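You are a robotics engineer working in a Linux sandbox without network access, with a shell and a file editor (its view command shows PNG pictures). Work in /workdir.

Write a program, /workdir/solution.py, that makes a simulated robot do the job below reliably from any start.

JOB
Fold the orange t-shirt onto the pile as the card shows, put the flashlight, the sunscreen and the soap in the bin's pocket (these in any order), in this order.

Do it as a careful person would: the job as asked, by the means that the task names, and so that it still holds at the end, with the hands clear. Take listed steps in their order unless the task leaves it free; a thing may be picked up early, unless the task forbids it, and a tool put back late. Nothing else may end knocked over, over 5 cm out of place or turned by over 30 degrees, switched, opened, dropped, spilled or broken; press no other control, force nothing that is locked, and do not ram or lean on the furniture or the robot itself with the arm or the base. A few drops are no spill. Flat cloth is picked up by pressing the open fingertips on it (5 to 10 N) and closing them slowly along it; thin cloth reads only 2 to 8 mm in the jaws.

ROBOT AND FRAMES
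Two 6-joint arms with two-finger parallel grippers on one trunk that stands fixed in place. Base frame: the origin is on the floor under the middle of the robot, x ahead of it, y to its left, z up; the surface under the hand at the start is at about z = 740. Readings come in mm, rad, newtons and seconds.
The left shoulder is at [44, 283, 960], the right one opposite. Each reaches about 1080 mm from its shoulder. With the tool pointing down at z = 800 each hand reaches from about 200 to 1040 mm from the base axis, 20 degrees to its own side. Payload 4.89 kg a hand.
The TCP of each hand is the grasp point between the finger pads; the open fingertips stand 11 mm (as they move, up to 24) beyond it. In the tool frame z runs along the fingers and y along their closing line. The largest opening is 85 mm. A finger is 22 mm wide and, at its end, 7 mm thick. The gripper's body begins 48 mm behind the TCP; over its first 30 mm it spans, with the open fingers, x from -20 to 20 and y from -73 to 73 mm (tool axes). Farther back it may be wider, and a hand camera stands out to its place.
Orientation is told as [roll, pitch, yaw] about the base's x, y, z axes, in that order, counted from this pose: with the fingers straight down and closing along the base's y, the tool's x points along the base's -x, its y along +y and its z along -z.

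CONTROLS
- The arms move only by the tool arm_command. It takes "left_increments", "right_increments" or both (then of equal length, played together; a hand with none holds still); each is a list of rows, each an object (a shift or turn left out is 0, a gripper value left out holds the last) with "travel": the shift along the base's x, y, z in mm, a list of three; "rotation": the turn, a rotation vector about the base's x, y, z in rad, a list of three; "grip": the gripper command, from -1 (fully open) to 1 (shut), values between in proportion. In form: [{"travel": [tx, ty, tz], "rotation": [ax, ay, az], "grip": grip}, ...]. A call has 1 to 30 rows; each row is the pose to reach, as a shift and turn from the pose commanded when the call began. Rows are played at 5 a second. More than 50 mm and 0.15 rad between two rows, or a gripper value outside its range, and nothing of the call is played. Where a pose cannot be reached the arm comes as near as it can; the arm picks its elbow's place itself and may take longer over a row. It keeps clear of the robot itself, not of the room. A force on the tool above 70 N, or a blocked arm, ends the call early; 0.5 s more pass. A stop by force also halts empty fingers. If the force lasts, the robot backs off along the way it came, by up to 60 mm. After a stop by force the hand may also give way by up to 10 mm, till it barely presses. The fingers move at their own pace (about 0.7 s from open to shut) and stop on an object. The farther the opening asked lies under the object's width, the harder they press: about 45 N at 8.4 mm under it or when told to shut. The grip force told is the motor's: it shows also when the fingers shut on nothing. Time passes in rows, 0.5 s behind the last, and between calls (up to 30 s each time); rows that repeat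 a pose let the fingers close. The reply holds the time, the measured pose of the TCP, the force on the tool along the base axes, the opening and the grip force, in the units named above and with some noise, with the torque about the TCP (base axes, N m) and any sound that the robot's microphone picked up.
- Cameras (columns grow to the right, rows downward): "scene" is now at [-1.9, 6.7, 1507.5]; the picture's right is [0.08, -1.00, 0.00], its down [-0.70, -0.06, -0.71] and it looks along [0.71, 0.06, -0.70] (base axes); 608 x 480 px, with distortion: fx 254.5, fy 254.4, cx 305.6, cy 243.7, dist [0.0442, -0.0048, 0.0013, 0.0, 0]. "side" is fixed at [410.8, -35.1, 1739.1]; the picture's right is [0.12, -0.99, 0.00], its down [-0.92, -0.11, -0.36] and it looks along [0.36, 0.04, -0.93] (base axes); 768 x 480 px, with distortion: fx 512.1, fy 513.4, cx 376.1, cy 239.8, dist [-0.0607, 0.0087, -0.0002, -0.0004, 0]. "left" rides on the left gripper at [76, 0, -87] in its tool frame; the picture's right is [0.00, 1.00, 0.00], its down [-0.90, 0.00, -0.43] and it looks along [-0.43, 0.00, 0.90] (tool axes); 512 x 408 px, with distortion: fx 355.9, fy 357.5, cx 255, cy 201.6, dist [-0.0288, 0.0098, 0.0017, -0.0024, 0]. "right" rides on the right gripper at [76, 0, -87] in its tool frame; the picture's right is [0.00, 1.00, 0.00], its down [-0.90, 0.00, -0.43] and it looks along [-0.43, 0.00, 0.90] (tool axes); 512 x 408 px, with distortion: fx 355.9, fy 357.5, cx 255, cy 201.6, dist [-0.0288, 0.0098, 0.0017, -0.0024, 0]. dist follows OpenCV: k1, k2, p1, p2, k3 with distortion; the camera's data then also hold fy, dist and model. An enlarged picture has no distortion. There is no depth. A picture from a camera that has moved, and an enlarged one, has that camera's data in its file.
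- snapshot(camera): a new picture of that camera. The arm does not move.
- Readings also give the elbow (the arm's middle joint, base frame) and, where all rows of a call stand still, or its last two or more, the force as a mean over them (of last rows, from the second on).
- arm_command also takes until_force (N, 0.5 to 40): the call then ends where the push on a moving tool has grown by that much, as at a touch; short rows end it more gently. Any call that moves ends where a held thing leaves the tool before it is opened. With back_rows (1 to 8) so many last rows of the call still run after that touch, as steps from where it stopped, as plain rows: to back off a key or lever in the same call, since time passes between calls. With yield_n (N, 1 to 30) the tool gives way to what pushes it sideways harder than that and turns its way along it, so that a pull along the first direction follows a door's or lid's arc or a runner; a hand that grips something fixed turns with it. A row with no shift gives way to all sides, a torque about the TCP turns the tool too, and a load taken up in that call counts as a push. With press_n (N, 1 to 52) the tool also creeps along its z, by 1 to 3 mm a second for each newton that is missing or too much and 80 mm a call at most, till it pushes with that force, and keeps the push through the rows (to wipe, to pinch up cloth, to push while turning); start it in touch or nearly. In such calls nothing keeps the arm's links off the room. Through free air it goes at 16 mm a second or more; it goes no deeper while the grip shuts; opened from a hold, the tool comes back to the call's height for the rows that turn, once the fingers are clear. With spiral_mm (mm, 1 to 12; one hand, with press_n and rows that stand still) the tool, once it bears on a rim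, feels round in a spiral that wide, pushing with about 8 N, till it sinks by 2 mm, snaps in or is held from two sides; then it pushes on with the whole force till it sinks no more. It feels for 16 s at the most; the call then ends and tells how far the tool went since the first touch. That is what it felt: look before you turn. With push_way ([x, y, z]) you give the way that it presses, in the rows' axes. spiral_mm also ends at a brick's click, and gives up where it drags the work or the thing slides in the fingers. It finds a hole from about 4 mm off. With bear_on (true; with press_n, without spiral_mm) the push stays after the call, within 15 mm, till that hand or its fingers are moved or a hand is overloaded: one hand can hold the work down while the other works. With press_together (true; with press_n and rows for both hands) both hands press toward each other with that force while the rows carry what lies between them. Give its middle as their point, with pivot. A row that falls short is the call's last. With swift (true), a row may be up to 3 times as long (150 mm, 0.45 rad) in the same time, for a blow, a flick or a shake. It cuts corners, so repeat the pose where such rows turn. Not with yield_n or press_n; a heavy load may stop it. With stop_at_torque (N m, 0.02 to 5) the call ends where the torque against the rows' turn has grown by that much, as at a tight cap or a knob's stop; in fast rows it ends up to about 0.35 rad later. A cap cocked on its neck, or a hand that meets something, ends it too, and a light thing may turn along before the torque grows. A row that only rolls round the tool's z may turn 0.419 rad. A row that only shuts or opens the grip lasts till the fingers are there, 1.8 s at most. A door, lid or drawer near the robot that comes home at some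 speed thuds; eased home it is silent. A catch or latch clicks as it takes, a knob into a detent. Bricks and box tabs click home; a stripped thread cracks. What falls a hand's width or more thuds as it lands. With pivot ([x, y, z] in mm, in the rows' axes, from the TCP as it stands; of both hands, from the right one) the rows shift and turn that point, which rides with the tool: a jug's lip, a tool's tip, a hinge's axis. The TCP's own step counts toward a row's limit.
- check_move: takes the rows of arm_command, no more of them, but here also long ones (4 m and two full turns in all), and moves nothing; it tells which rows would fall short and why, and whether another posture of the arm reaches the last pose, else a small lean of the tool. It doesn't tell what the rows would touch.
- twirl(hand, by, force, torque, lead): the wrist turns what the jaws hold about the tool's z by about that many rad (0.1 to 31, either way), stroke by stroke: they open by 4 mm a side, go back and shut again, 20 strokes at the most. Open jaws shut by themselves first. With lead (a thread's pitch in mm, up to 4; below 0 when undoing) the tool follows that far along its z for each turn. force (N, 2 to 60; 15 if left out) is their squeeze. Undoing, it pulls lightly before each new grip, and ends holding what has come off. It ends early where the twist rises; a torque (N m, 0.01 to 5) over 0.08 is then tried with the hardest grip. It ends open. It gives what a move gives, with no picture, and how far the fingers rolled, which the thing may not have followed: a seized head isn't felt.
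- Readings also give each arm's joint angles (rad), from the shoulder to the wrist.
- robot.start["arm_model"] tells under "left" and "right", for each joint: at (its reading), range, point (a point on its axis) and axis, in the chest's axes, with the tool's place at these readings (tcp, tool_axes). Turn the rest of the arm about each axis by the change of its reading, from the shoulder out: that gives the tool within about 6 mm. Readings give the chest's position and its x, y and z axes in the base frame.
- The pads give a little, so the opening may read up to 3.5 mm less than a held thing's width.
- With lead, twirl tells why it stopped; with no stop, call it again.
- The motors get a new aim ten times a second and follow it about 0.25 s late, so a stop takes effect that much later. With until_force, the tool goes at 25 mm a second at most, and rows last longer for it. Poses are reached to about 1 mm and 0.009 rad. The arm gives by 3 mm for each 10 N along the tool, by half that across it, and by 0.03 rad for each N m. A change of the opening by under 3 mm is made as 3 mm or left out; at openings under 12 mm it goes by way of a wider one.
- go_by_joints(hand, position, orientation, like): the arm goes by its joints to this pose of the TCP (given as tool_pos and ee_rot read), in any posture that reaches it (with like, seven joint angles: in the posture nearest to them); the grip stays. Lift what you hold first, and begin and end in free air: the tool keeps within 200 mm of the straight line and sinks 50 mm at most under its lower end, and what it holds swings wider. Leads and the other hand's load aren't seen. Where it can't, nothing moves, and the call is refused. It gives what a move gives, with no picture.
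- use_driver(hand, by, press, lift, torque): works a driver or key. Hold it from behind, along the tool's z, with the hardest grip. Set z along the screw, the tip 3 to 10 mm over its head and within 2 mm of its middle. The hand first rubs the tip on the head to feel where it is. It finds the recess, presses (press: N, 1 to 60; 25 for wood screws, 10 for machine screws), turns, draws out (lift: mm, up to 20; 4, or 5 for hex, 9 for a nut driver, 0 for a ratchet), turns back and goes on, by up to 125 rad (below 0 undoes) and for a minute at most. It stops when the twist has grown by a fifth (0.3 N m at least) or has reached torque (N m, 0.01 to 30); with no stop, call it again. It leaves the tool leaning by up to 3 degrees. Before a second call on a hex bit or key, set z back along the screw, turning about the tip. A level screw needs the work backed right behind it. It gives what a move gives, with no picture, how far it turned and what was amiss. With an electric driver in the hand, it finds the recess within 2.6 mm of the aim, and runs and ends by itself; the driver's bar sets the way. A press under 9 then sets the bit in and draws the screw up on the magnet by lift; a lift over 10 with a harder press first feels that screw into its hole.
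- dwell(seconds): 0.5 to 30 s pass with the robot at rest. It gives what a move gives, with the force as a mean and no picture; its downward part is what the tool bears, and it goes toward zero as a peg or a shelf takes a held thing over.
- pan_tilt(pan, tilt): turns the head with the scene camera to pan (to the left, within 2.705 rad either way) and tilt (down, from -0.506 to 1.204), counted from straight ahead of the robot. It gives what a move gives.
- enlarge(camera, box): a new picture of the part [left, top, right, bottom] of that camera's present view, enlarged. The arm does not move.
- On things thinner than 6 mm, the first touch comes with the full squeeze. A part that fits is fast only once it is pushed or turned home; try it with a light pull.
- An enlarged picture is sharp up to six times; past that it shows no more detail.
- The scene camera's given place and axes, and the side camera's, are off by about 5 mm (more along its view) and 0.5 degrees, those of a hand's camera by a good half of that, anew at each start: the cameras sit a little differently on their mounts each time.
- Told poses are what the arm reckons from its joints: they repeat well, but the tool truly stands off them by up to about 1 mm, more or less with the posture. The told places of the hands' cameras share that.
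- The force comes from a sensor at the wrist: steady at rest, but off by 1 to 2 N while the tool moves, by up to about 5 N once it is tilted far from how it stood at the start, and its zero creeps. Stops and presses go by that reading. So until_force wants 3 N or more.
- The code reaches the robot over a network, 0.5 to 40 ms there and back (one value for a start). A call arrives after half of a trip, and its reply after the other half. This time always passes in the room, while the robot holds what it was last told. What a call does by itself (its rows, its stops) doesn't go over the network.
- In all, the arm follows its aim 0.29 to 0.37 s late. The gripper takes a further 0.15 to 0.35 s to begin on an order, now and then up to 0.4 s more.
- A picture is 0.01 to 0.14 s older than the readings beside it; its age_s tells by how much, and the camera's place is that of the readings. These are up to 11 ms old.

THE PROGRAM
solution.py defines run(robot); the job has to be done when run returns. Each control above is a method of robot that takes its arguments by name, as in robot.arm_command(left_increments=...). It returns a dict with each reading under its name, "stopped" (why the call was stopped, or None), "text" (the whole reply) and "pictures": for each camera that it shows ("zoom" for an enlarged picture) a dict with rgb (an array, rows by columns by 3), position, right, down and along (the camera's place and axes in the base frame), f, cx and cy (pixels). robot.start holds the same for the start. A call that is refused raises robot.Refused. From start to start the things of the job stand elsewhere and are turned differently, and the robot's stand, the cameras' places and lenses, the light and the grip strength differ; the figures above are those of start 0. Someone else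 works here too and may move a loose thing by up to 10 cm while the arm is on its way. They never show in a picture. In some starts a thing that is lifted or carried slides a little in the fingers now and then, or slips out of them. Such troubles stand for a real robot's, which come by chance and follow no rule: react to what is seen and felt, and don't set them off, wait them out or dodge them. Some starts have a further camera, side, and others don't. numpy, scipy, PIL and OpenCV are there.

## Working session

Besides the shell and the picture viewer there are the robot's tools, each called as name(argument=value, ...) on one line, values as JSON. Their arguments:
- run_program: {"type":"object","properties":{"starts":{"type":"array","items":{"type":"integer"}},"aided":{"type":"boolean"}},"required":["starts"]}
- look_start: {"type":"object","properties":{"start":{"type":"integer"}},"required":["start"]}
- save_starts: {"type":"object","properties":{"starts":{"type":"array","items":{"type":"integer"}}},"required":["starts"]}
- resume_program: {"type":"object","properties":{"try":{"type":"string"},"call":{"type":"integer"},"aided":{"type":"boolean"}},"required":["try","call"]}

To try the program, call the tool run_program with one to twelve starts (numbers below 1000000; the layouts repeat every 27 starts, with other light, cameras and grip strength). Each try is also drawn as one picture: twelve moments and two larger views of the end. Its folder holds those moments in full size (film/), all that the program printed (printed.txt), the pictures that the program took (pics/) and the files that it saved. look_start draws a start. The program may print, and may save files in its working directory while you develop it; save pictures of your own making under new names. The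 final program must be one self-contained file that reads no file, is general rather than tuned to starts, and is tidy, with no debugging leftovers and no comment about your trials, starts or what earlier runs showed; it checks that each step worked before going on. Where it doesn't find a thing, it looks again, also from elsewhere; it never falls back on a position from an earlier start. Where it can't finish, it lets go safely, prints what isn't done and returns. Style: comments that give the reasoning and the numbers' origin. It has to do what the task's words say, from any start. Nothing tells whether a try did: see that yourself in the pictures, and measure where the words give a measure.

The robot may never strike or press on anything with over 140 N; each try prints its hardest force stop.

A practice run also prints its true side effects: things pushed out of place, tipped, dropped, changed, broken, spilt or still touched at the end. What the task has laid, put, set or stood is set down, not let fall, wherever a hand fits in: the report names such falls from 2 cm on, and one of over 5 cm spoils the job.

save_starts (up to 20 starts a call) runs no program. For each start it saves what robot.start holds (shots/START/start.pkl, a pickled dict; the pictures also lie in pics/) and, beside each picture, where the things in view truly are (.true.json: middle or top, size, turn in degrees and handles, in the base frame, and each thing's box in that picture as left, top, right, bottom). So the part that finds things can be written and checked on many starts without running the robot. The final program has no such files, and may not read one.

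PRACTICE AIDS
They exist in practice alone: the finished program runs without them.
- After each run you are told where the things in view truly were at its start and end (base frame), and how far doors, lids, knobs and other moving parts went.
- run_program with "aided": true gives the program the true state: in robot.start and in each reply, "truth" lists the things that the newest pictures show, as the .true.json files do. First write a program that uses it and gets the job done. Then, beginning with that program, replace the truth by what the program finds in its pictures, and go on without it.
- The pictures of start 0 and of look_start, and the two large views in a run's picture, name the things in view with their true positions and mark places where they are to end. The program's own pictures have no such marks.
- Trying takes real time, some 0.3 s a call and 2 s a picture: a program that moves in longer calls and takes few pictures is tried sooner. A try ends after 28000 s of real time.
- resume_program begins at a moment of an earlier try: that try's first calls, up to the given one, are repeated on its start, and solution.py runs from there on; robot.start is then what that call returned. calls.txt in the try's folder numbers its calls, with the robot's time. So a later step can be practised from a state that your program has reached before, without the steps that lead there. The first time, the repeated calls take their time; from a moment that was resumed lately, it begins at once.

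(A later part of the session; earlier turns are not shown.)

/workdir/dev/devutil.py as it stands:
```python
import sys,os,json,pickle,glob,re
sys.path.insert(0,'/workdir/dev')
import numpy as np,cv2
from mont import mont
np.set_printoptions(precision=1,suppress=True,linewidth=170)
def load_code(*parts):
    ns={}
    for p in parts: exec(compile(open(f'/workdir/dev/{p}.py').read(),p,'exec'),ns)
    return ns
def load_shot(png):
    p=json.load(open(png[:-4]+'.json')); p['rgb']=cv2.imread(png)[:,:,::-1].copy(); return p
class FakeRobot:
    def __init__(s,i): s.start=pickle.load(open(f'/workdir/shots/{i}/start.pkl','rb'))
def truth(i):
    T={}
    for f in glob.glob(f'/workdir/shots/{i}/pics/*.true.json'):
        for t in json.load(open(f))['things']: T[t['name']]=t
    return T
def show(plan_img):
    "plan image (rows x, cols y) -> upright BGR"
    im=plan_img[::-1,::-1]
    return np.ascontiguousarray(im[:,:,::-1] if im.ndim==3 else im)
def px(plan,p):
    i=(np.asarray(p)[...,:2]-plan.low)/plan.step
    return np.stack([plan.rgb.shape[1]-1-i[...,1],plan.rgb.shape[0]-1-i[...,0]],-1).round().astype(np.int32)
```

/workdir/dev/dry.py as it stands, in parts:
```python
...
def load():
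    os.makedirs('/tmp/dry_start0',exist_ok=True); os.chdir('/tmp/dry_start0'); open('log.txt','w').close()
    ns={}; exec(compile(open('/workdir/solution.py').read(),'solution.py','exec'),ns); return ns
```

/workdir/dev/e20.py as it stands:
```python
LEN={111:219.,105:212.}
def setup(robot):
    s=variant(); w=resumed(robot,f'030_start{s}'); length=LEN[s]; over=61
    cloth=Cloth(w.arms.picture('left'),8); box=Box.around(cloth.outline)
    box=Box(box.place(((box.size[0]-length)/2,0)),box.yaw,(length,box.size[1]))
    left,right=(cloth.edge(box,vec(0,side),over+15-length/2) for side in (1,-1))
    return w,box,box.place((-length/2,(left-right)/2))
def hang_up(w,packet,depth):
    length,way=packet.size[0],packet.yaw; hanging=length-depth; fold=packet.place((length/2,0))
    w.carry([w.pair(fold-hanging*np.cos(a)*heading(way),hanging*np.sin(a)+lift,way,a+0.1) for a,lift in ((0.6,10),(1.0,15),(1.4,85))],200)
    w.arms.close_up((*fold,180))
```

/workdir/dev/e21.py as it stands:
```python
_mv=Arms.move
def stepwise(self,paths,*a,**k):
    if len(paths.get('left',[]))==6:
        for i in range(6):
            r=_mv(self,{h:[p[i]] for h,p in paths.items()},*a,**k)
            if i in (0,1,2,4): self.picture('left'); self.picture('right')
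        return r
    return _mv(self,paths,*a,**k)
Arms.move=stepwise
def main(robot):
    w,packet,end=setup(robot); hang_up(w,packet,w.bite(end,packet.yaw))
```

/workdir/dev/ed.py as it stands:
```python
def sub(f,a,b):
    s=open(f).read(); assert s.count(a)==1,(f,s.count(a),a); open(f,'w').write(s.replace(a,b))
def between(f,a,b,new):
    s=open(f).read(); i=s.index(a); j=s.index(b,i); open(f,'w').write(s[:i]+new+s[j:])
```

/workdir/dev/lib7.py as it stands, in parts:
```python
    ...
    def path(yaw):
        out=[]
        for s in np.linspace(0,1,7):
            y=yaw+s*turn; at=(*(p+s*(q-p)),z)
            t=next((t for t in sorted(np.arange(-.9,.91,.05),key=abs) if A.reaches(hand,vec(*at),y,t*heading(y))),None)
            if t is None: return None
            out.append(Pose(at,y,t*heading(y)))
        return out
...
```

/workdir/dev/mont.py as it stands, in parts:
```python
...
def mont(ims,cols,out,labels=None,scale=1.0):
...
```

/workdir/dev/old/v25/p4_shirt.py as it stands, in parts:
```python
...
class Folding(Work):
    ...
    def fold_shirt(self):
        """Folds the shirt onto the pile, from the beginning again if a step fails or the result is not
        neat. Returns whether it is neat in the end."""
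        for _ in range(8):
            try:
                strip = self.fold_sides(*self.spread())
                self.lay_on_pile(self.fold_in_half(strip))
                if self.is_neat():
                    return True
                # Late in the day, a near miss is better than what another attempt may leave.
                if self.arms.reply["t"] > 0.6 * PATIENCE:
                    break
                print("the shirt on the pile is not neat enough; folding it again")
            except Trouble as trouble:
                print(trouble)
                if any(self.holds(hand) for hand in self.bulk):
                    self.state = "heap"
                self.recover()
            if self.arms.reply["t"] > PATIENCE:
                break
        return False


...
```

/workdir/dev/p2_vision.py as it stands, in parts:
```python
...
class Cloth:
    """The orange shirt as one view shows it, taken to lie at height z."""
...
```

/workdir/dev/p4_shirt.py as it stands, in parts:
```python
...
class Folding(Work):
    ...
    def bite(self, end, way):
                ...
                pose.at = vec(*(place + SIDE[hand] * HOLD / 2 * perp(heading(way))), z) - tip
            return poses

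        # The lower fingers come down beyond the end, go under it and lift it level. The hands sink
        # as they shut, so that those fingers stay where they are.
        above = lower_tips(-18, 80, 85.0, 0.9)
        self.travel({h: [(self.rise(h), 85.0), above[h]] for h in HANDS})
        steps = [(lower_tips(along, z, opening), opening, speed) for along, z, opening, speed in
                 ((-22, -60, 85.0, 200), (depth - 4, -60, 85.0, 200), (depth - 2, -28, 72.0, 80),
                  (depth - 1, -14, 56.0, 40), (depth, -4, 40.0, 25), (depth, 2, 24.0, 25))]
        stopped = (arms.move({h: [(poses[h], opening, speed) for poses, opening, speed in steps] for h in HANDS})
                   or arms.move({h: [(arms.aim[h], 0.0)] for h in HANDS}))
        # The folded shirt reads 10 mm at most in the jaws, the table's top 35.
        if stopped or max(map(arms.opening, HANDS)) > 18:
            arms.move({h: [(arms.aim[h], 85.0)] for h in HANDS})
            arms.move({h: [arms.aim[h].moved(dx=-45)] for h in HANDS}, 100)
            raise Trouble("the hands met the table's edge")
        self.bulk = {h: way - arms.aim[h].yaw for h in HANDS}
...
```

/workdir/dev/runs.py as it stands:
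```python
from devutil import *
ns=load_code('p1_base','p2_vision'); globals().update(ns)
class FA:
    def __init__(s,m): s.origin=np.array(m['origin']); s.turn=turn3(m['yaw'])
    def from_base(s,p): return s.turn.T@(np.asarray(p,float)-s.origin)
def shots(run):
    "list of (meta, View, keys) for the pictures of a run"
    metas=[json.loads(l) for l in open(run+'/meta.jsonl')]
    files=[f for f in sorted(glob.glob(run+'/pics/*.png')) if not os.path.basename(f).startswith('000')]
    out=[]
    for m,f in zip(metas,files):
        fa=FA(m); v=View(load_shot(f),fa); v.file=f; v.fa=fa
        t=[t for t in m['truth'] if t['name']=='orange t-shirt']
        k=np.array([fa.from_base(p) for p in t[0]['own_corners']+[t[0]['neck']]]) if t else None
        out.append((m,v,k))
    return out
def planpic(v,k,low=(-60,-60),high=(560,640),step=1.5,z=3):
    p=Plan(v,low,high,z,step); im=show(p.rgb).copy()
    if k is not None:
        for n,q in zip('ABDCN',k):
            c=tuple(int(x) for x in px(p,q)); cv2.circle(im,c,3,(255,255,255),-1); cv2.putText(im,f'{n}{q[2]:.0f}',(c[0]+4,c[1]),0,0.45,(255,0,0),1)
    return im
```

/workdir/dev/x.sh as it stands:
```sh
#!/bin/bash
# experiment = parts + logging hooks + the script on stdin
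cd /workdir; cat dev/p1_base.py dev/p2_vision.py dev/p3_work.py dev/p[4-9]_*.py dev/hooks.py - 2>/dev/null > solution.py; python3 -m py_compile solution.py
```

```bash
cd /workdir/dev; cat > sq.py <<'E'
from runs import *
F=[f for r in sys.argv[1].split(',') for f in sorted(glob.glob(f'/workdir/runs/{r}/pics/*.png')) if not os.path.basename(f).startswith('000')]
mont([cv2.resize(cv2.imread(f),(384,306)) for f in F],4,'/workdir/view/a.png',[os.path.basename(f)[:-4] for f in F],1.0)
E
python3 sq.py 031_start111; tail -3 ../runs/031_start111/log.txt | cut -c1-150
```

```text
           ~~~~~~~~~~~~~~~~~~~~~~~~~~~~^^^^^^^^^
KeyError: 'scene'
```

View /workdir/view/a.png

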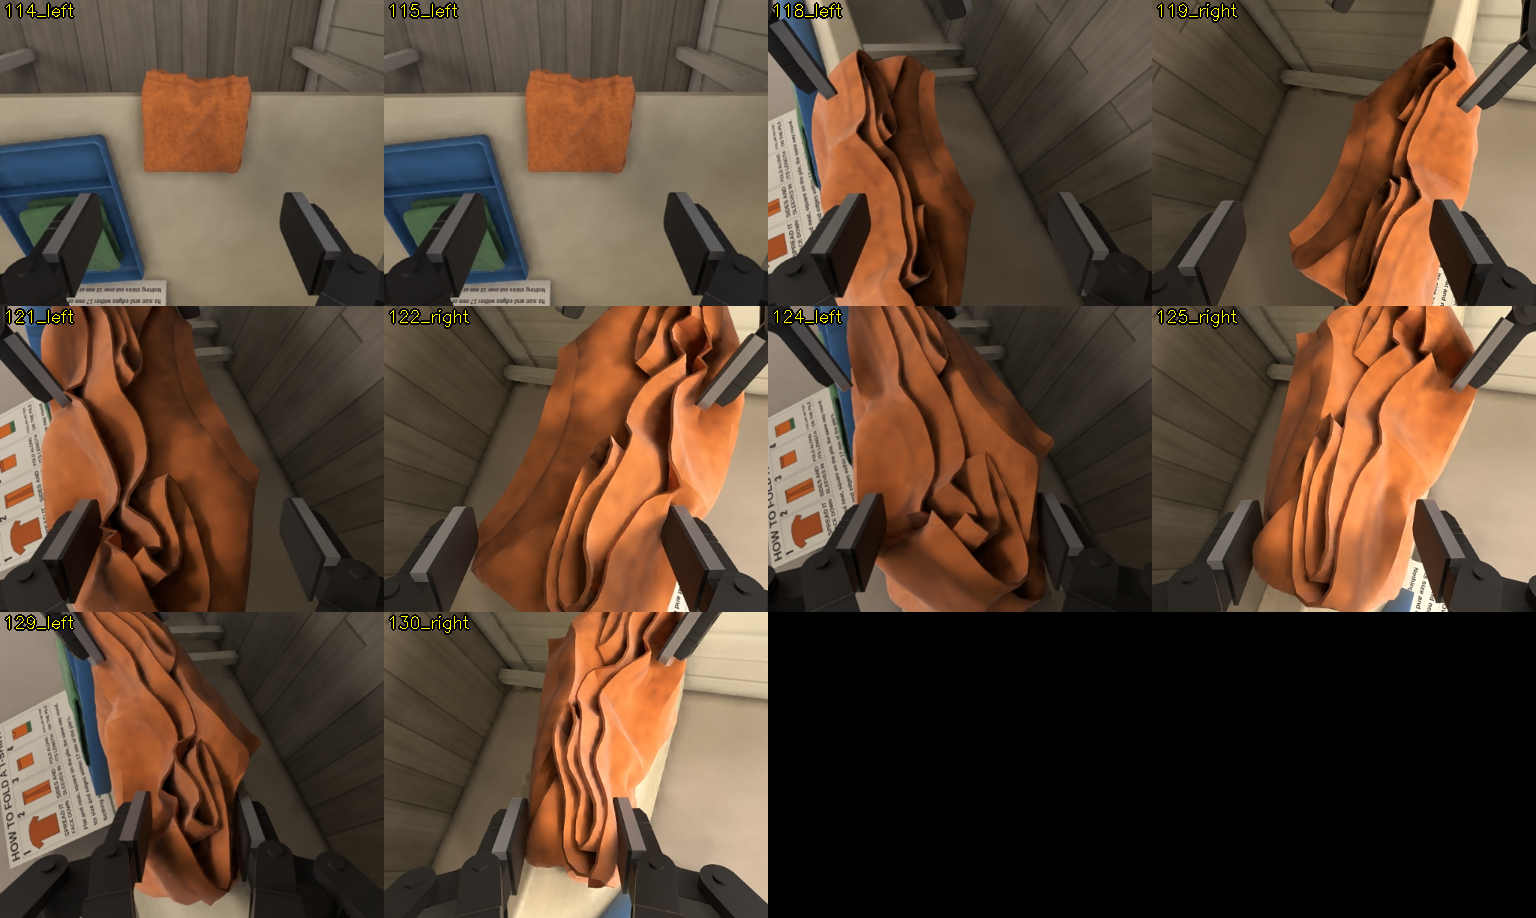

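```bash
cd /workdir/dev; cp p4_shirt.py /tmp/p4_keep.py; python3 - <<'E'
from ed import *
sub('p4_shirt.py','''((-22, -60, 85.0, 200), (depth - 4, -60, 85.0, 200), (depth - 2, -28, 72.0, 80),
''','''((-22, -60, 85.0, 200), (depth + 12, -56, 85.0, 200), (depth + 10, -47, 85.0, 60), (depth - 8, -41, 82.0, 60), (depth - 10, -28, 72.0, 60),
''')
sub('p4_shirt.py','(depth - 1, -14, 56.0, 40)','(depth - 6, -14, 56.0, 40)')
sub('e20.py',"    cloth=Cloth(","    import pickle; robot.start.setdefault('pictures',{})['scene']=pickle.load(open(f'/workdir/shots/{s%27}/start.pkl','rb'))['pictures']['scene']\n    cloth=Cloth(")
sub('e21.py',"==6:","==8:"); sub('e21.py',"range(6)","range(8)"); sub('e21.py',"(0,1,2,4)","(2,4,6)")
E
cat e20.py e21.py | ./x.sh; cp p4_shirt.py /tmp/p4_scoop.py; cp /tmp/p4_keep.py p4_shirt.py
```

```text
(no output)
```

resume_program(try="030_start111", call=88, aided=true)

```text
start 111: the program ran to its end; ended at 211 s after 20 calls; force stops 0; side effects: camp tee is still touched; picture: runs/032_start111/film.png
truly, at the start (base frame, mm): orange t-shirt middle [866.0, 327.0, 766.0], its own corners (two of the hem, then the upper outer ends) [[885.0, 324.0, 741.0], [840.0, 374.0, 741.0], [812.0, 405.0, 745.0], [946.0, 269.0, 741.0]], the middle of its top edge [843.0, 440.0, 741.0], 24% lying open; flashlight middle [802.0, -353.0, 755.0], turned -154.0 degrees; bin's pocket top [758.0, -52.0, 744.0], turned -174.0 degrees; sunscreen middle [718.0, -333.0, 787.0], turned 68.0 degrees; soap middle [850.0, -260.0, 754.0], turned 90.0 degrees
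truly, at the end (base frame, mm): orange t-shirt middle [752.0, 243.0, 927.0], its own corners (two of the hem, then the upper outer ends) [[751.0, 286.0, 1012.0], [744.0, 206.0, 1029.0], [767.0, 259.0, 938.0], [746.0, 299.0, 959.0]], the middle of its top edge [734.0, 219.0, 992.0], 7% lying open; flashlight middle [802.0, -353.0, 755.0], turned -154.0 degrees; bin's pocket top [758.0, -52.0, 744.0], turned -174.0 degrees; sunscreen middle [718.0, -333.0, 787.0], turned 68.0 degrees; soap middle [850.0, -260.0, 754.0], turned 90.0 degrees; camp bin middle [905.0, -36.0, 758.0], turned -84.0 degrees; folded green t-shirt middle [958.0, -33.0, 775.0], turned -83.0 degrees; folded green t-shirt middle [958.0, -25.0, 754.0], turned -85.0 degrees
```

```bash
cd /workdir/dev; python3 sq.py 032_start111; grep -E "STOP|TROUBLE|Error" ../runs/032_start111/log.txt | cut -c1-200
```

```text
(no output)
```

View /workdir/view/a.png

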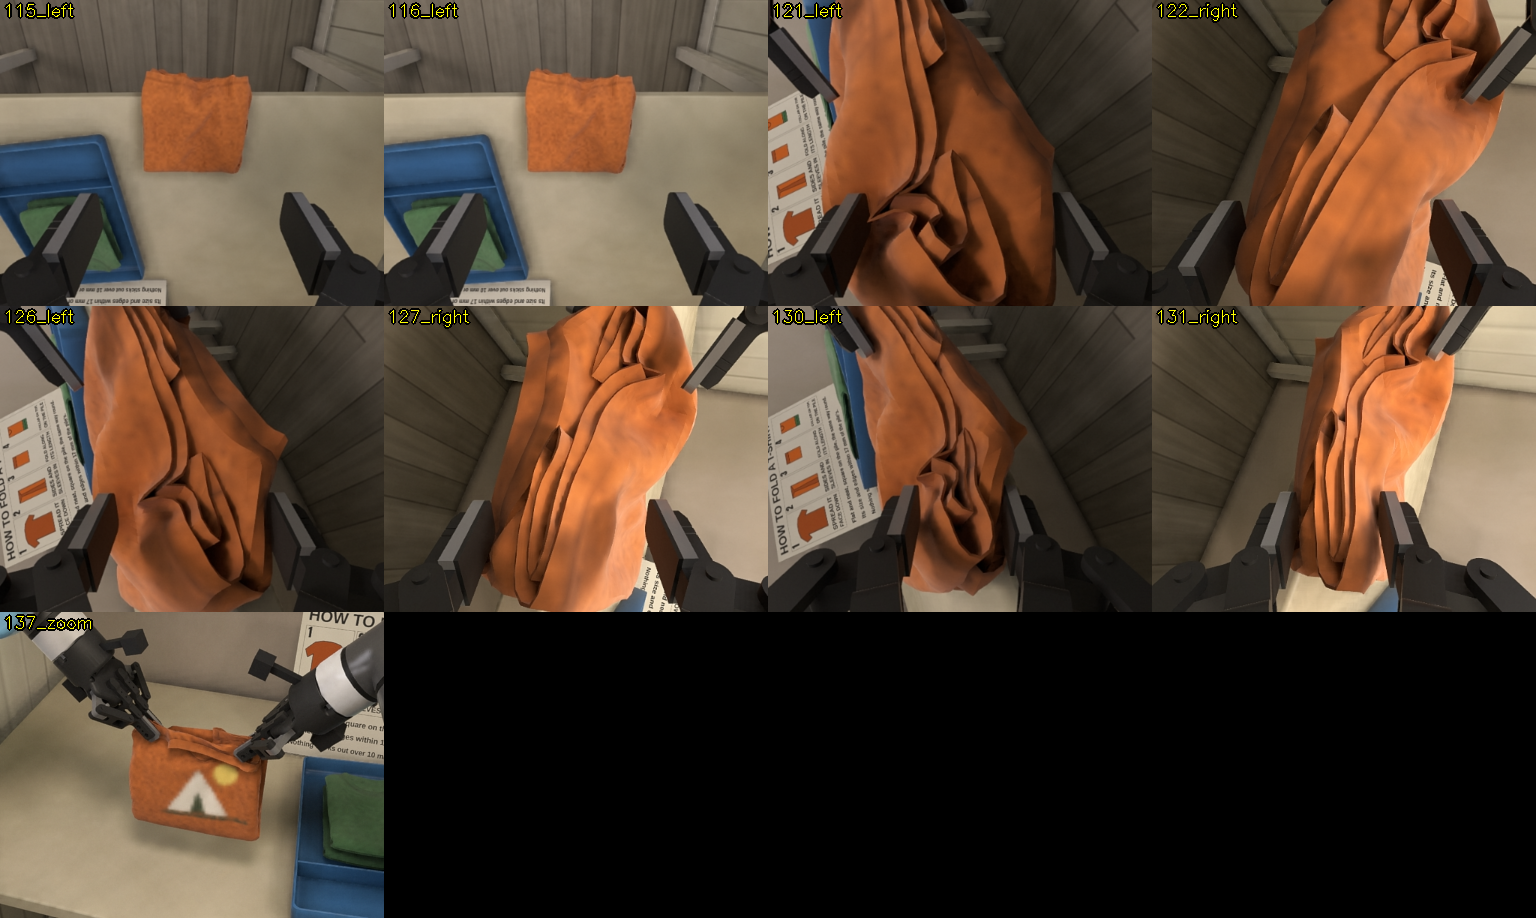

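```bash
cd /workdir/dev && ls && cat final.sh && cat p4_shirt.py
```

```text
cal.py
devutil.py
dg.py
dg2.py
dg3.py
dg4.py
dg5.py
dg6.py
dg7.py
dg8.py
dg9.py
dh1.py
dh2.py
dh3.py
dry.py
e1.py
e10.py
e11.py
e12.py
e13.py
e14.py
e15.py
e16.py
e17.py
e18.py
e19.py
e2.py
e20.py
e21.py
e3.py
e4.py
e5.py
e6.py
e7.py
e8.py
e9.py
ed.py
eg.py
ev.py
ev2.py
ev3.py
ev4.py
ev5.py
fe.py
feas.py
fin.py
fin2.py
fin3.py
final.sh
flat.py
geo.py
hd.py
hooks.py
hp.py
it0.py
it1.py
it2.py
it3.py
it4.py
it5.py
it6.py
it7.py
l10.py
layouts.py
lib7.py
mf.py
mg.py
mh.py
mock.py
mock2.py
mont.py
old
p1_base.py
p2_vision.py
p3_work.py
p4_shirt.py
p5_items.py
p6_run.py
pl.py
pl2.py
runs.py
seq.py
sh.py
sh2.py
sheet.py
sk.py
sl.py
sq.py
st.py
sw.py
t1.py
t2.py
t3.py
t_fit.py
tm.py
tr.sh
tw.py
wd.py
x.sh
xlib.py
zooms.py
#!/bin/bash
cd /workdir; python3 - <<'P'
import glob
parts=[open(f).read().strip('\n') for f in sorted(glob.glob('dev/p[1-6]_*.py'))]
open('solution.py','w').write('\n\n\n'.join(parts)+'\n')
P
python3 -m py_compile solution.py; wc solution.py
# ----------------------------------------------------------------------------------------------
# The shirt
# ----------------------------------------------------------------------------------------------

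HOLD = 124.0                      # between two hands on the edge of the folded shirt
PATIENCE = 1200.0                 # seconds after which the shirt is given up; an attempt takes 250
NEAT = 24.0                       # mm by which it may be seen off the pile's shape; 25 still count as neat
SPLAY = 0.75                      # rad by which the fingers of two such hands point inward


class Folding(Work):
    state = "heap"        # what the shirt last was: a "heap", "spread" with its collar farthest, or "folded"

    def hang(self, place, span, line=np.pi / 2, lean=0.0, inward=0.0):
        """Poses of two hands that hold corners of the shirt span apart along the heading line, the
        right one at this place or as near it as both arms reach. The cloth leaves each hand
        towards the other, turned by inward towards the far side."""
        arms = self.arms
        yaws = {"right": self.yaw_for("right", line - inward), "left": self.yaw_for("left", line - np.pi + inward)}
        for back in range(0, 300, 10):
            right = vec(*place) - (back * np.sign(place[0]), 0, 0)
            places = {"right": right, "left": right + (*(span * heading(line)), 0)}
            poses = arms.poses(places, yaws, {h: lean * unit((places[h] - arms.foot[h])[:2]) for h in HANDS})
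            if poses:
                return poses
        raise Trouble("the arms cannot hold the shirt there")

    def lifted(self):
        return {h: self.rise(h, self.arms.aim[h].at[2] + 90) for h in HANDS}

    def take_tip(self, cloth, score):
        """Pinches, with the left hand, the point of the outline that scores best and lies on the table.
        Returns False, without moving, if that is out of reach."""
        tip = cloth.tip(score - 3 * np.maximum(25 - cloth.outline[:, 0], 0))
        if not self.tip_pose("left", *tip):
            return False
        self.pinch_tip("left", *tip, above=30)
        return True

    def take_first(self):
        """Takes the shirt with the left hand, as it lies. A shoulder is best: the point farthest from it
        is a corner of the hem. On a heap, the tip that sticks out most is the best guess."""
        cloth = self.find_shirt()
        frame, outline = cloth.lie(), cloth.outline
        if frame:
            score = -np.linalg.norm(outline - frame.place((NECK, 72 * cloth.side)), axis=1)
        elif self.state == "spread":
            score = outline @ vec(1, 0.4 * cloth.side)
        else:
            score = (np.linalg.norm(outline - cloth.points.mean(0), axis=1) - 0.3 * np.maximum(outline[:, 0] - 330, 0)
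                     - np.maximum(70 - self.bin.clearance(outline), 0))
        if (self.state == "folded" or not self.take_tip(cloth, score)) and self.pinch_inside(cloth) == "right":
            raise Trouble("the shirt lay out of the left hand's reach")
        self.state = "heap"

    def take_lowest(self):
        """Hangs the shirt from the left hand, and takes its lowest point with the right one."""
        arms = self.arms
        # From a shoulder it hangs 490 mm long. Its lowest point is to land where the right hand reaches
        # well, and the rest is laid out from there in a line.
        land, top, way = vec(40, 40), 490, unit(vec(0.45, 0.9))
        for _ in range(4):
            now, yaw = arms.aim["left"], self.yaw_for("left", angle(-way))
            path = [arms.nearest("left", (*(land + s * way), z), yaw, 0.9)
                    for s, z in ((0, top), (0, top), (40, 450), (170, 330), (310, 200), (440, 60))]
            up = arms.nearest("left", (*(0.7 * now.at[:2] + 0.3 * land), 300), now.yaw)
            self.travel({})
            self.carry([{"left": pose} for pose in (up, *path)], BRISK)
            cloth = Cloth(self.look((130, 120), 430, "right", 0.6))
            tip, inward = cloth.tip(np.linalg.norm(cloth.outline - arms.aim["left"].at[:2], axis=1))
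            if tip[0] > 16 and self.bin.clearance(tip) > 25 and self.tip_pose("right", tip, inward):
                return self.pinch_tip("right", tip, inward)
            # It has swung to the bin, over the table's edge or too far left. From the hem or a sleeve it
            # hangs 520 mm long, and so needs more height to swing back.
            land, top = land + 0.5 * np.clip((80, 65) - tip, -90, 90), 530
        raise Trouble("the right hand cannot get at the shirt")

    def lay_diagonal(self):
        """Lays the shirt, which hangs between both hands, down away from the robot, so that what hung
        lowest lies nearest. The left hand lets go. Returns a frame from the right hand along that line."""
        arms = self.arms
        span, line = dist(arms.aim["left"].at, arms.aim["right"].at) + 10, 1.35
        path = [self.hang((x, 40, z), span, line, lean) for x, z, lean in
                ((50, 290, 0.2), (50, 290, 0.2), (90, 220, 0.3), (170, 140, 0.5), (250, 70, 0.7))]
        self.carry([self.lifted(), *[self.hang((100, 20, 340), span)] * 3], BRISK)
        self.carry(path, 300)
        self.carry([{"left": arms.aim["left"].moved(dx=30, dz=-45)}], 225)
        self.let_go(["left"])
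        return Box(arms.aim["right"].at[:2], line)

    def take_hem(self):
        """Gets a corner of the hem into each hand."""
        self.take_first()
        for _ in range(5):
            self.take_lowest()
            hold = self.lay_diagonal()
            cloth = Doubled(self.look((230, 320), 640), hold)
            corner = cloth.hem_corner()
            if corner and self.tip_pose("left", *corner):
                return self.pinch_tip("left", *corner)
            self.carry([{"right": self.arms.aim["right"].to(z=35)}], 225)
            self.let_go(["right"])
            if not self.take_tip(cloth, -np.linalg.norm(cloth.outline - cloth.shoulder(), axis=1)):
                self.take_first()
        raise Trouble("the hem is not to be found")

    def lay_out(self):
        """Lays the shirt, which both hands hold by the hem, flat on the table with the hem nearest."""
        arms = self.arms
        span = 255.0          # the hem, less the corners in the fingers and a little slack
        self.carry([self.lifted(), *[self.hang((100, 70, 470), span - 10, lean=0.3, inward=0.8)] * 4], BRISK)
        # The collar lands far off; the hands then sink and draw back, so that the cloth is pulled
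        # smooth as it settles. The hem ends up hanging over the table's edge.
        far = self.hang((320, 50, 430), span, 1.3, inward=0.8)
        x = far["right"].at[0]
        self.carry([far] * 5, 225)
        self.carry([self.hang((max(x - back, -110), y, z), span, line, inward=0.8) for back, y, z, line in
                    ((5, 52, 385, 1.3), (40, 60, 345, 1.33), (130, 76, 255, 1.42), (230, 82, 160, 1.5),
                     (320, 82, 80, 1.57), (390, 82, 15, 1.57))], 225)
        self.let_go(HANDS)
        # Towed by the collar, all of it comes on the table, whose edge combs the hem out. It trails
        # straight only if it is towed by its middle line.
        cloth = Cloth(self.look((230, 230)))
        collar = cloth.body([-0.25, -0.05], start=120)[0].place((NECK - 22, 0))
        inner = cloth.inner(10)
        start = inner[np.argmin(np.linalg.norm(inner - collar, axis=1))]
        # The sleeve and the fingers beside it need 270 mm next to the bin. The shirt ends up a little
        # aslant, which leaves its hem nearer to the right arm.
        y = max(245, 270 - self.bin.clearance((340, 0))) + 20
        if not any(self.slide([Box(start), Box((x, y), 0.1)], slack=0.1) for x in (450, 438, 425)):
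            raise Trouble("no hand can tow the shirt")

    def spread(self):
        """Spreads the shirt face down. Returns how it then looks, and its frame."""
        self.take_hem()
        # A shirt that is much narrower than its 304 mm has a pleat; less is asked of each new try.
        for width, last in ((284, False), (270, False), (255, True)):
            self.lay_out()
            cloth = Cloth(self.look(FREE))
            rough = cloth.lie()
            if cloth.print_shows or not rough or abs(rough.yaw) > 0.6:
                raise Trouble("the shirt does not lie face down with its hem nearest")
            self.state = "spread"
            frame, inside = cloth.body([-0.2, 0.0, 0.2])
            # A hem's corner that is turned in does no harm, as the sides are to be folded anyway. A
            # shoulder that is narrower than 120 mm has its sleeve tucked under it.
            kept = np.abs(SEAMS[:, 1]) < HALF_FOLDED
            waist, shoulders = ([cloth.edge(frame, vec(0, side), along) for side in (1, -1)] for along in (70, 375))
            if (np.mean(np.abs(inside) < 15) > 0.82 and np.mean(np.abs(inside[kept]) < 22) > 0.85
                    and sum(waist) > width and min(shoulders) > 120):
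                return cloth, frame
            if last:
                raise Trouble("the shirt does not lie flat")
            for hand in HANDS:
                self.pinch_tip(hand, *cloth.tip(cloth.outline @ heading(frame.yaw + SIDE[hand] * 0.75 * np.pi)))

    def plan_turn(self, moves, frame, skew):
        """moves: hand -> the places from and to which it is to turn the side of the cloth. The first
        of them pinches with a yaw that is off by skew, and comes square on the way. Returns the poses
        of the pinch and of the way from there, or None if the hands cannot do that."""
        arms = self.arms
        skews = dict(zip(moves, (skew, 0.0)))
        poses = {h: self.pinch_pose(h, start, frame.yaw + skews[h], 30.0, 0.3) for h, (start, _) in moves.items()}
        if None in poses.values():
            return None
        plan = [arms.poses({h: pose.at for h, pose in poses.items()}, {h: pose.yaw for h, pose in poses.items()},
                           {h: pose.lean for h, pose in poses.items()}, True)]
        for step in zip(*[arc(dist(*move), 11.0) for move in moves.values()]):
            if plan[-1]:
                places = {h: vec(*(poses[h].at[:2] + s * (end - start)), z)
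                          for (h, (start, end)), (s, z) in zip(moves.items(), step)}
                plan.append(arms.poses(places, {h: poses[h].yaw - step[0][0] * skews[h] for h in moves},
                                       {h: pose.lean for h, pose in plan[-1].items()}))
        return plan if plan[-1] and max(np.linalg.norm(pose.lean) for pose in plan[-1].values()) < 0.9 else None

    def turn_in(self, moves, frame):
        """Turns the side of the cloth over at one or two points, each given as the places from and
        to. Returns False, without moving, if the hands cannot do that. At the hem's left corner the
        right hand reaches farther if it pinches along the corner's diagonal."""
        ways = ([(("right", "left"), 0.0), (("left", "right"), 0.0), (("right", "left"), 0.55)] if len(moves) == 2
                else [(("left",), 0.0), (("right",), 0.0)])
        for hands, skew in ways:
            plan = self.plan_turn(dict(zip(hands, moves)), frame, skew)
            if plan:
                inward = unit(moves[0][1] - moves[0][0])
                self.pinch(plan[0], 30.0, inward)
                self.carry(plan[1:], 150)
                self.let_go(hands, 6 * inward)
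                return True
        return False

    def fold_side(self, cloth, frame, side, least):
        """Turns in what lies at least so far beyond the fold's line on this side. Returns whether there
        was any."""
        def move(along, shift=0.0, more=0.0):
            out = cloth.edge(frame, vec(0, side), along) - 14
            end = min(2 * HALF_FOLDED - out - more, out - 25)
            return frame.place((along, side * out)), frame.place((along + shift, side * end))

        stations = np.arange(16, 410, 8.0)
        out = np.array([cloth.edge(frame, vec(0, side), along) for along in stations]) - HALF_FOLDED
        sleeve = np.argmax(out - 0.8 * np.maximum(np.abs(stations - 305) - 10, 0))
        try:
            if out[0] > 30 and out[sleeve] > 30:
                if not self.turn_in([move(stations[0]), move(stations[sleeve])], frame):
                    # With one hand, the hem's corner goes first and folds on a slant, so that it does
                    # not drag the sleeve. The sleeve then straightens the fold, which stays slacker
                    # than with two hands and so is taken farther.
                    self.turn_in([move(stations[0], 12, 6)], frame)
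                    self.turn_in([move(stations[sleeve], 8, 20)], frame)
            elif out.max() > least:
                self.turn_in([move(stations[np.argmax(ndimage.uniform_filter1d(np.maximum(out, 0), 3))])], frame)
        except Trouble as trouble:
            print("folding a side:", trouble)
            self.let_go(list(self.bulk))
        return out.max() > least

    def find_body(self, frame, folded):
        """Looks at the shirt, which lies in about this frame with these sides folded in. Returns how it
        looks, and its frame."""
        cloth = Cloth(self.look(frame.place((LENGTH / 2, -50 * sum(folded)))), 5)
        frame, inside = cloth.body(frame.yaw + vec(-0.08, 0.08), folded)
        if np.mean(np.abs(inside) < 20) < 0.6:
            raise Trouble("the shirt has lost its shape")
        return cloth, frame

    def fold_in(self, cloth, frame, sides):
        """Folds these sides till nothing is left beyond their lines, or no more is gained. Returns how
        the shirt then looks, and its frame."""
        for least in (14, 14, 18, 24, 30):
            if not any(self.fold_side(cloth, frame, side, least) for side in sides):
                return cloth, frame
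            cloth, frame = self.find_body(frame, sides)
        raise Trouble("the sides will not stay in")

    def fold_sides(self, cloth, frame):
        """Folds the sides and sleeves in. Returns the strip that is left."""
< truncated lines 347-359 >
...that nearer, round the collar.
                to = Box(frame.middle - (0, 70), frame.yaw + 70 / NECK)
                self.slide([frame, to], [(60, -40)])
            cloth, frame = self.find_body(to, [-1])
            if dist(frame.middle, goal.middle) < 30 and abs(frame.yaw) < 0.1:
                break
        cloth, frame = self.fold_in(cloth, frame, [1, -1])
        strip = Box.around(cloth.outline, frame.yaw)
        if np.any(np.abs(strip.size - (LENGTH, PILE[1])) > (22, 20)):
            raise Trouble("with its sides in, the shirt measures %s" % strip.size.round())
        return strip

    def overhang(self, box, over, turn, spot, height):
        """Slides the cloth, turning it by this much, till its near end juts out over the table's
        edge. Returns its rectangle and the middle of that end, as if it did not droop."""
        length = box.size[0]
        for askew in (0.1, 0.15, 0.2):
            goal = Box((length / 2 - over, LANE + 15 * bool(turn)), box.yaw + turn - wrap(box.yaw + turn, np.pi))
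            # While it turns, its corners need 150 mm all round. A hand that has to lean cannot turn.
            clear = Box((170, 165), box.yaw)
            way = [box, clear, Box(clear.middle, goal.yaw), goal] if turn else [box, goal]
            routes = ([way], [way[:2], way[1:]])
            if not any(all(self.slide(leg, [spot], height=height) for leg in route) for route in routes):
                break
            cloth = Cloth(self.look(goal.middle, 340 + 0.55 * length), 8)
            box, turn = Box.around(cloth.outline), 0.0
            box = Box(box.place(((box.size[0] - length) / 2, 0)), box.yaw, (length, box.size[1]))
            if abs(length / 2 - box.middle[0] - over) < 10 and abs(box.yaw) < askew:
                left, right = (cloth.edge(box, vec(0, side), over + 15 - length / 2) for side in (1, -1))
                return box, box.place((-length / 2, (left - right) / 2))
        raise Trouble("the shirt will not slide to the table's edge")

    def pair(self, place, z, way, pitch, dip=0.0, lead=0.0):
        """Poses of both hands at the corners of an end of the folded shirt, which leaves them along
        the heading way and falls by pitch. The fingers lie in the cloth's plane and point inward,
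        which keeps the wrists apart and off the trunk. The left hand leads the right one by the vector
        lead. A place out of reach is drawn in."""
        along = vec(*(np.cos(pitch) * heading(way)), -np.sin(pitch))
        left = vec(*perp(heading(way)), 0)
        ideal = {}
        for hand in HANDS:
            out = SIDE[hand] * np.cos(dip) * left + np.sin(dip) * np.cross(along, left)
            fingers, closing = np.cos(SPLAY) * along - np.sin(SPLAY) * out, np.cross(out, along)
            ideal[hand] = Pose.of(vec(0, 0, 0), np.column_stack([np.cross(closing, fingers), closing, fingers]),
                                  way + SIDE[hand] * np.pi / 2)
        for back in range(0, 100, 6):
            places = {h: vec(place[0] - back, place[1], z) + SIDE[h] * (HOLD * left + lead) / 2 for h in HANDS}
            poses = self.arms.poses(places, {h: ideal[h].yaw for h in HANDS}, {h: ideal[h].lean for h in HANDS})
            if poses:
                return poses
        raise Trouble("the arms cannot hold the shirt at %s" % place.round())

    def bite(self, end, way):
        """Takes the overhanging end with both hands, one finger under it and one over it: unlike a
        pinch, that gets all layers. way is the heading of the cloth. Returns how deep they hold."""
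        arms = self.arms
        # The corners of the lower fingers reach 8 mm beyond their tips, and keep 5 mm off the table.
        depth = -13 - end[0] - HOLD / 2 * abs(np.sin(way))

        def lower_tips(along, z, opening, pitch=0.3):
            place = end + along * heading(way)
            poses = self.pair(place + 0.22 * opening * heading(way), z + 0.4 * opening, way, pitch, 0.35)
            for hand, pose in poses.items():
                tip = pose.axes @ (0, opening / 2 * SIDE[hand], tip_length(opening) - TIP)
                pose.at = vec(*(place + SIDE[hand] * HOLD / 2 * perp(heading(way))), z) - tip
            return poses

        # The lower fingers come down beyond the end, go under it and lift it level. The hands sink
        # as they shut, so that those fingers stay where they are.
        above = lower_tips(-18, 80, 85.0, 0.9)
        self.travel({h: [(self.rise(h), 85.0), above[h]] for h in HANDS})
        steps = [(lower_tips(along, z, opening), opening, speed) for along, z, opening, speed in
                 ((-22, -60, 85.0, 200), (depth - 4, -60, 85.0, 200), (depth - 2, -28, 72.0, 80),
                  (depth - 1, -14, 56.0, 40), (depth, -4, 40.0, 25), (depth, 2, 24.0, 25))]
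        stopped = (arms.move({h: [(poses[h], opening, speed) for poses, opening, speed in steps] for h in HANDS})
                   or arms.move({h: [(arms.aim[h], 0.0)] for h in HANDS}))
        # The folded shirt reads 10 mm at most in the jaws, the table's top 35.
        if stopped or max(map(arms.opening, HANDS)) > 18:
            arms.move({h: [(arms.aim[h], 85.0)] for h in HANDS})
            arms.move({h: [arms.aim[h].moved(dx=-45)] for h in HANDS}, 100)
            raise Trouble("the hands met the table's edge")
        self.bulk = {h: way - arms.aim[h].yaw for h in HANDS}
        self.check_hold()
        return depth

    def lay_end(self, place, z, way, sweep):
        """Lets go of a bitten end. It stands up between the fingers, and the near ones tip it over."""
        arms = self.arms
        path = [self.pair(place + (sweep + more) * heading(way), z + dz, way, 1.8) for more, dz in ((0, 6), (6, 50))]
        arms.move({h: [(arms.aim[h], 26.0), (path[0][h], 26.0, 120), path[1][h]] for h in HANDS})
        self.bulk = {}

    def fold_in_half(self, strip):
        """Folds the hem up to the shoulders. Returns the packet."""
        strip, hem = self.overhang(strip, 42.0, 0.0, (-70, 0), 0.0)
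        way, ahead, length = strip.yaw, heading(strip.yaw), strip.size[0]
        depth = self.bite(hem, way)
        hem += depth * ahead
        # To give the pile's length, the hem is to end 17 mm short of the collar's points, as on the
        # card. It slides on by 20 mm as it is let go.
        short, height, sweep = 37 + depth, 30.0, 42.0
        reach = length - short - depth

        # The right hand may not reach the shoulders; the strip is then drawn back as far as is needed.
        def within_reach(pull):
            place = hem + (reach + sweep + 5 - pull) * ahead + (0, 20 - HOLD / 2)
            return self.arms.leaning("right", (*place, 24), -np.pi / 2, 0.85)

        start = hem - next((pull for pull in range(0, 150, 10) if within_reach(pull)), 150) * ahead
        rising = [self.pair(start + s * reach * ahead, max(z, 50), way, 1.1) for s, z in arc(reach, 20.0)[1:4]]
        drawing = [self.pair(hem - 10 * ahead, 35, way, 0.8), self.pair(start + 15 * ahead, 50, way, 1.1)]
        self.carry(drawing + rising, 200)

        # Any slack at one hand has turned the strip on the way. With the hem upright, both hand
        # cameras see where the collar has come to lie.
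        frame = Box(start + reach / 2 * ahead, way)
        top = frame.place(np.mean([self.collar_end(self.arms.picture(h), frame) for h in HANDS], 0))
        way = angle(top - start)
        goal = top - short * heading(way)
        self.carry([self.pair(frame.middle + (2 * s - 1) * (goal - frame.middle), z, way, 0.6 + 1.3 * s)
                    for s, z in arc(reach, height)[4:]], 200)
        self.lay_end(goal, height, way, sweep)
        self.state = "folded"
        packet = Box.around(Cloth(self.look(goal - 60 * ahead, 450), 10).outline, way)
        if np.any(np.abs(packet.size - PILE) > 22):
            raise Trouble("the folded shirt measures %s" % packet.size.round())
        return packet

    @staticmethod
    def collar_end(view, frame):
        """The middle of the strip's far end, in a frame on the line along which it is being folded.
        The upright half hides what lies within 90 mm of that line."""
        plan = Plan(view, frame.middle - 330, frame.middle + 330, 5.0)
        local = frame.local(plan.xy)
        mask = largest(opened(plan.sample(Tints(view.rgb).orange.astype(np.float32)) > 0.5) & (local[..., 0] > 90))
        if mask.sum() < 1000:
            raise Trouble("the collar is not in view")
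        along, across = local[mask].T
        end = along.max()
        return end, np.percentile(across[(along < end - 35) & (along > end - 75)], (1, 99)).mean()

    def lay_on_pile(self, packet):
        """Lays the packet on the pile, turned over. It is carried by its open end: hung from its
        fold, the sides would unroll."""
        outline = find_pile(self.look(self.pile.middle, 450))
        if outline is None:
            raise Trouble("the pile is not in view")
        self.pile = pile = Box(Box.around(outline).middle, Box.around(outline, self.bin.yaw).yaw, PILE)
        packet, end = self.overhang(packet, 61.0, np.pi, (0, 0), 10.0)
        length, way = packet.size[0], packet.yaw
        hanging = length - self.bite(end, way)
        # Up round its fold, over to the pile's near edge, and down round the fold again.
        fold = packet.place((length / 2, 0))
        path = [self.pair(fold - hanging * np.cos(a) * heading(way), hanging * np.sin(a) + lift, way, a + 0.1)
                for a, lift in ((0.6, 10), (1.0, 15), (1.4, 85))]
        self.carry(path, 200)
        ahead, x = heading(pile.yaw), -length / 2 - 55
        self.carry([self.pair(pile.place((x + 12, 0)), PILE_TOP + hanging + 110, pile.yaw, np.pi / 2)] * 4, 200)
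        # After an uneven bite it hangs askew, which only the head's camera sees while the hands hold.
        # One hand then leads the other: by 2/3 of the offset to swing it straight, were it stiff, and
        # by all of it as it is.
        aside = hanging_offset(self.arms.close_up((*pile.middle, PILE_TOP)), pile, x + 12)
        lead, near = np.clip(1 - aside, -15, 15), pile.place((x, -2 - 0.2 * aside))

        def holding(place, z, along):
            pull = unit((*(along * ahead), 1 - along))
            return self.pair(place, PILE_TOP + z, pile.yaw, 1.5 + 0.4 * along, lead=lead * pull)

        # Centred on the pile, its fold lies this far back. It lies some 8 mm shorter than on the table,
        # and 3 mm more are seen, as the fold is round.
        goal = (PILE[0] - length + 8) / 2 + 3
        # Any lower, the hands would press it on the pile, and that would slide along with it.
        height = 42.0
        for _ in range(3):
            # It is laid short, with the fold hanging over the pile's edge, and then towed on, which
            # also draws it flat.
            self.carry([holding(near + 12 * ahead, hanging + 45, 0.0)] * 2, 200)
            self.carry([holding(near + hanging * along * ahead, height + (hanging - height) * up, along)
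                        for along, up in ((0.06, 1.02), (0.3, 0.84), (0.62, 0.58), (0.87, 0.24), (1, 0))], 150)
            tow = 0.0
            for _ in range(5):
                behind = fold_setback(self.arms.close_up((*pile.middle, PILE_TOP)), pile) - goal
                if behind > -4 or tow > 45:
                    break
                # A fold that droops seems farther out than it is.
                tow += min(-behind, 4 - 0.6 * behind)
                self.carry([holding(near + (hanging + tow) * ahead, height, 1.0)] * 2, 60)
            if behind < 8:
                return self.lay_end(near + (hanging + tow) * ahead, PILE_TOP + height, pile.yaw, 45.0)
            near -= (behind + 8 - tow) * ahead
            self.carry([holding(near + 0.6 * hanging * ahead, 0.75 * hanging, 0.5)], 150)
        raise Trouble("the shirt will not lie on the pile's edge")

    def misfit(self):
        """The worst of the measures by which the card judges the shirt on the pile, in mm: how far its
        size and edges are off, how far anything stands up, and 1.7 times how far anything sticks out."""
        pile = self.pile
        views = [self.look(pile.middle, height, "left", yaw) for height, yaw in ((450, 0.0), (300, -0.9), (300, 0.5))]
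        cloth = Cloth(views[0], PILE_TOP + 12)
        # With the collar on top and at the far end, the print lies 35 mm short of the middle.
        if not cloth.print_shows or dist(pile.local(cloth.print.mean(0)), (-35, 0)) > 35:
            return np.inf
        outline = pile.local(cloth.outline)
        out = np.array([-outline.min(0), outline.max(0)]) - PILE / 2
        # The fold and the sides are straight, so they have to follow the pile's edges all along.
        short = [PILE[0] / 2 - cloth.edge(pile, vec(-1, 0), across) for across in (-55, 0, 55)]
        short += [PILE[1] / 2 - cloth.edge(pile, vec(0, side), along) for side in (1, -1) for along in (-75, 0, 55)]
        usual, top = np.percentile(relief(views, pile), (50, 95))
        # What is narrower than 50 mm and reaches beyond the rest sticks out. The collar's points lie
        # higher than the shoulders, and so seem 7 mm farther out than they are.
        rest = Box.around(cloth.plan.outline(opened(cloth.mask, 25)), pile.yaw)
        beyond = rest.clearance(cloth.outline) - 7 * (rest.local(cloth.outline)[:, 0] > rest.size[0] / 2)
        return max(*np.abs(out).ravel(), *np.abs(out.sum(0)), *short, top - usual, 1.7 * beyond.max())

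    def fold_shirt(self):
        """Folds the shirt onto the pile, from the beginning again if a step fails or the result is not
        neat. Returns whether it is neat in the end."""
        try:
            self.pair(self.pile.place((PILE[0] / 2, 0)), PILE_TOP + 42, self.pile.yaw, 1.9)
        except Trouble:
            print("it takes both hands to lay the shirt on the pile, and one does not reach there")
            return False
        for _ in range(15):
            try:
                strip = self.fold_sides(*self.spread())
                self.lay_on_pile(self.fold_in_half(strip))
                misfit = self.misfit()
                if misfit <= NEAT:
                    return True
                print("the shirt is %.0f mm off the pile's shape; folding it again" % misfit)
            except Trouble as trouble:
                print(trouble)
                if any(self.holds(hand) for hand in self.bulk):
                    self.state = "heap"
                self.recover()
            if self.arms.reply["t"] > PATIENCE:
                break
        return False


def arc(length, end_height):
    """The path on which an edge is turned over onto a place length away: the part of the way, and
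    the height. It is flatter than a half circle, so that the cloth under it is never pulled."""
    return [((1 - np.cos(a)) / 2, end_height * (1 - np.cos(a)) / 2 + 0.4 * length * np.sin(a))
            for a in np.linspace(0, np.pi, 9)[1:]]
```

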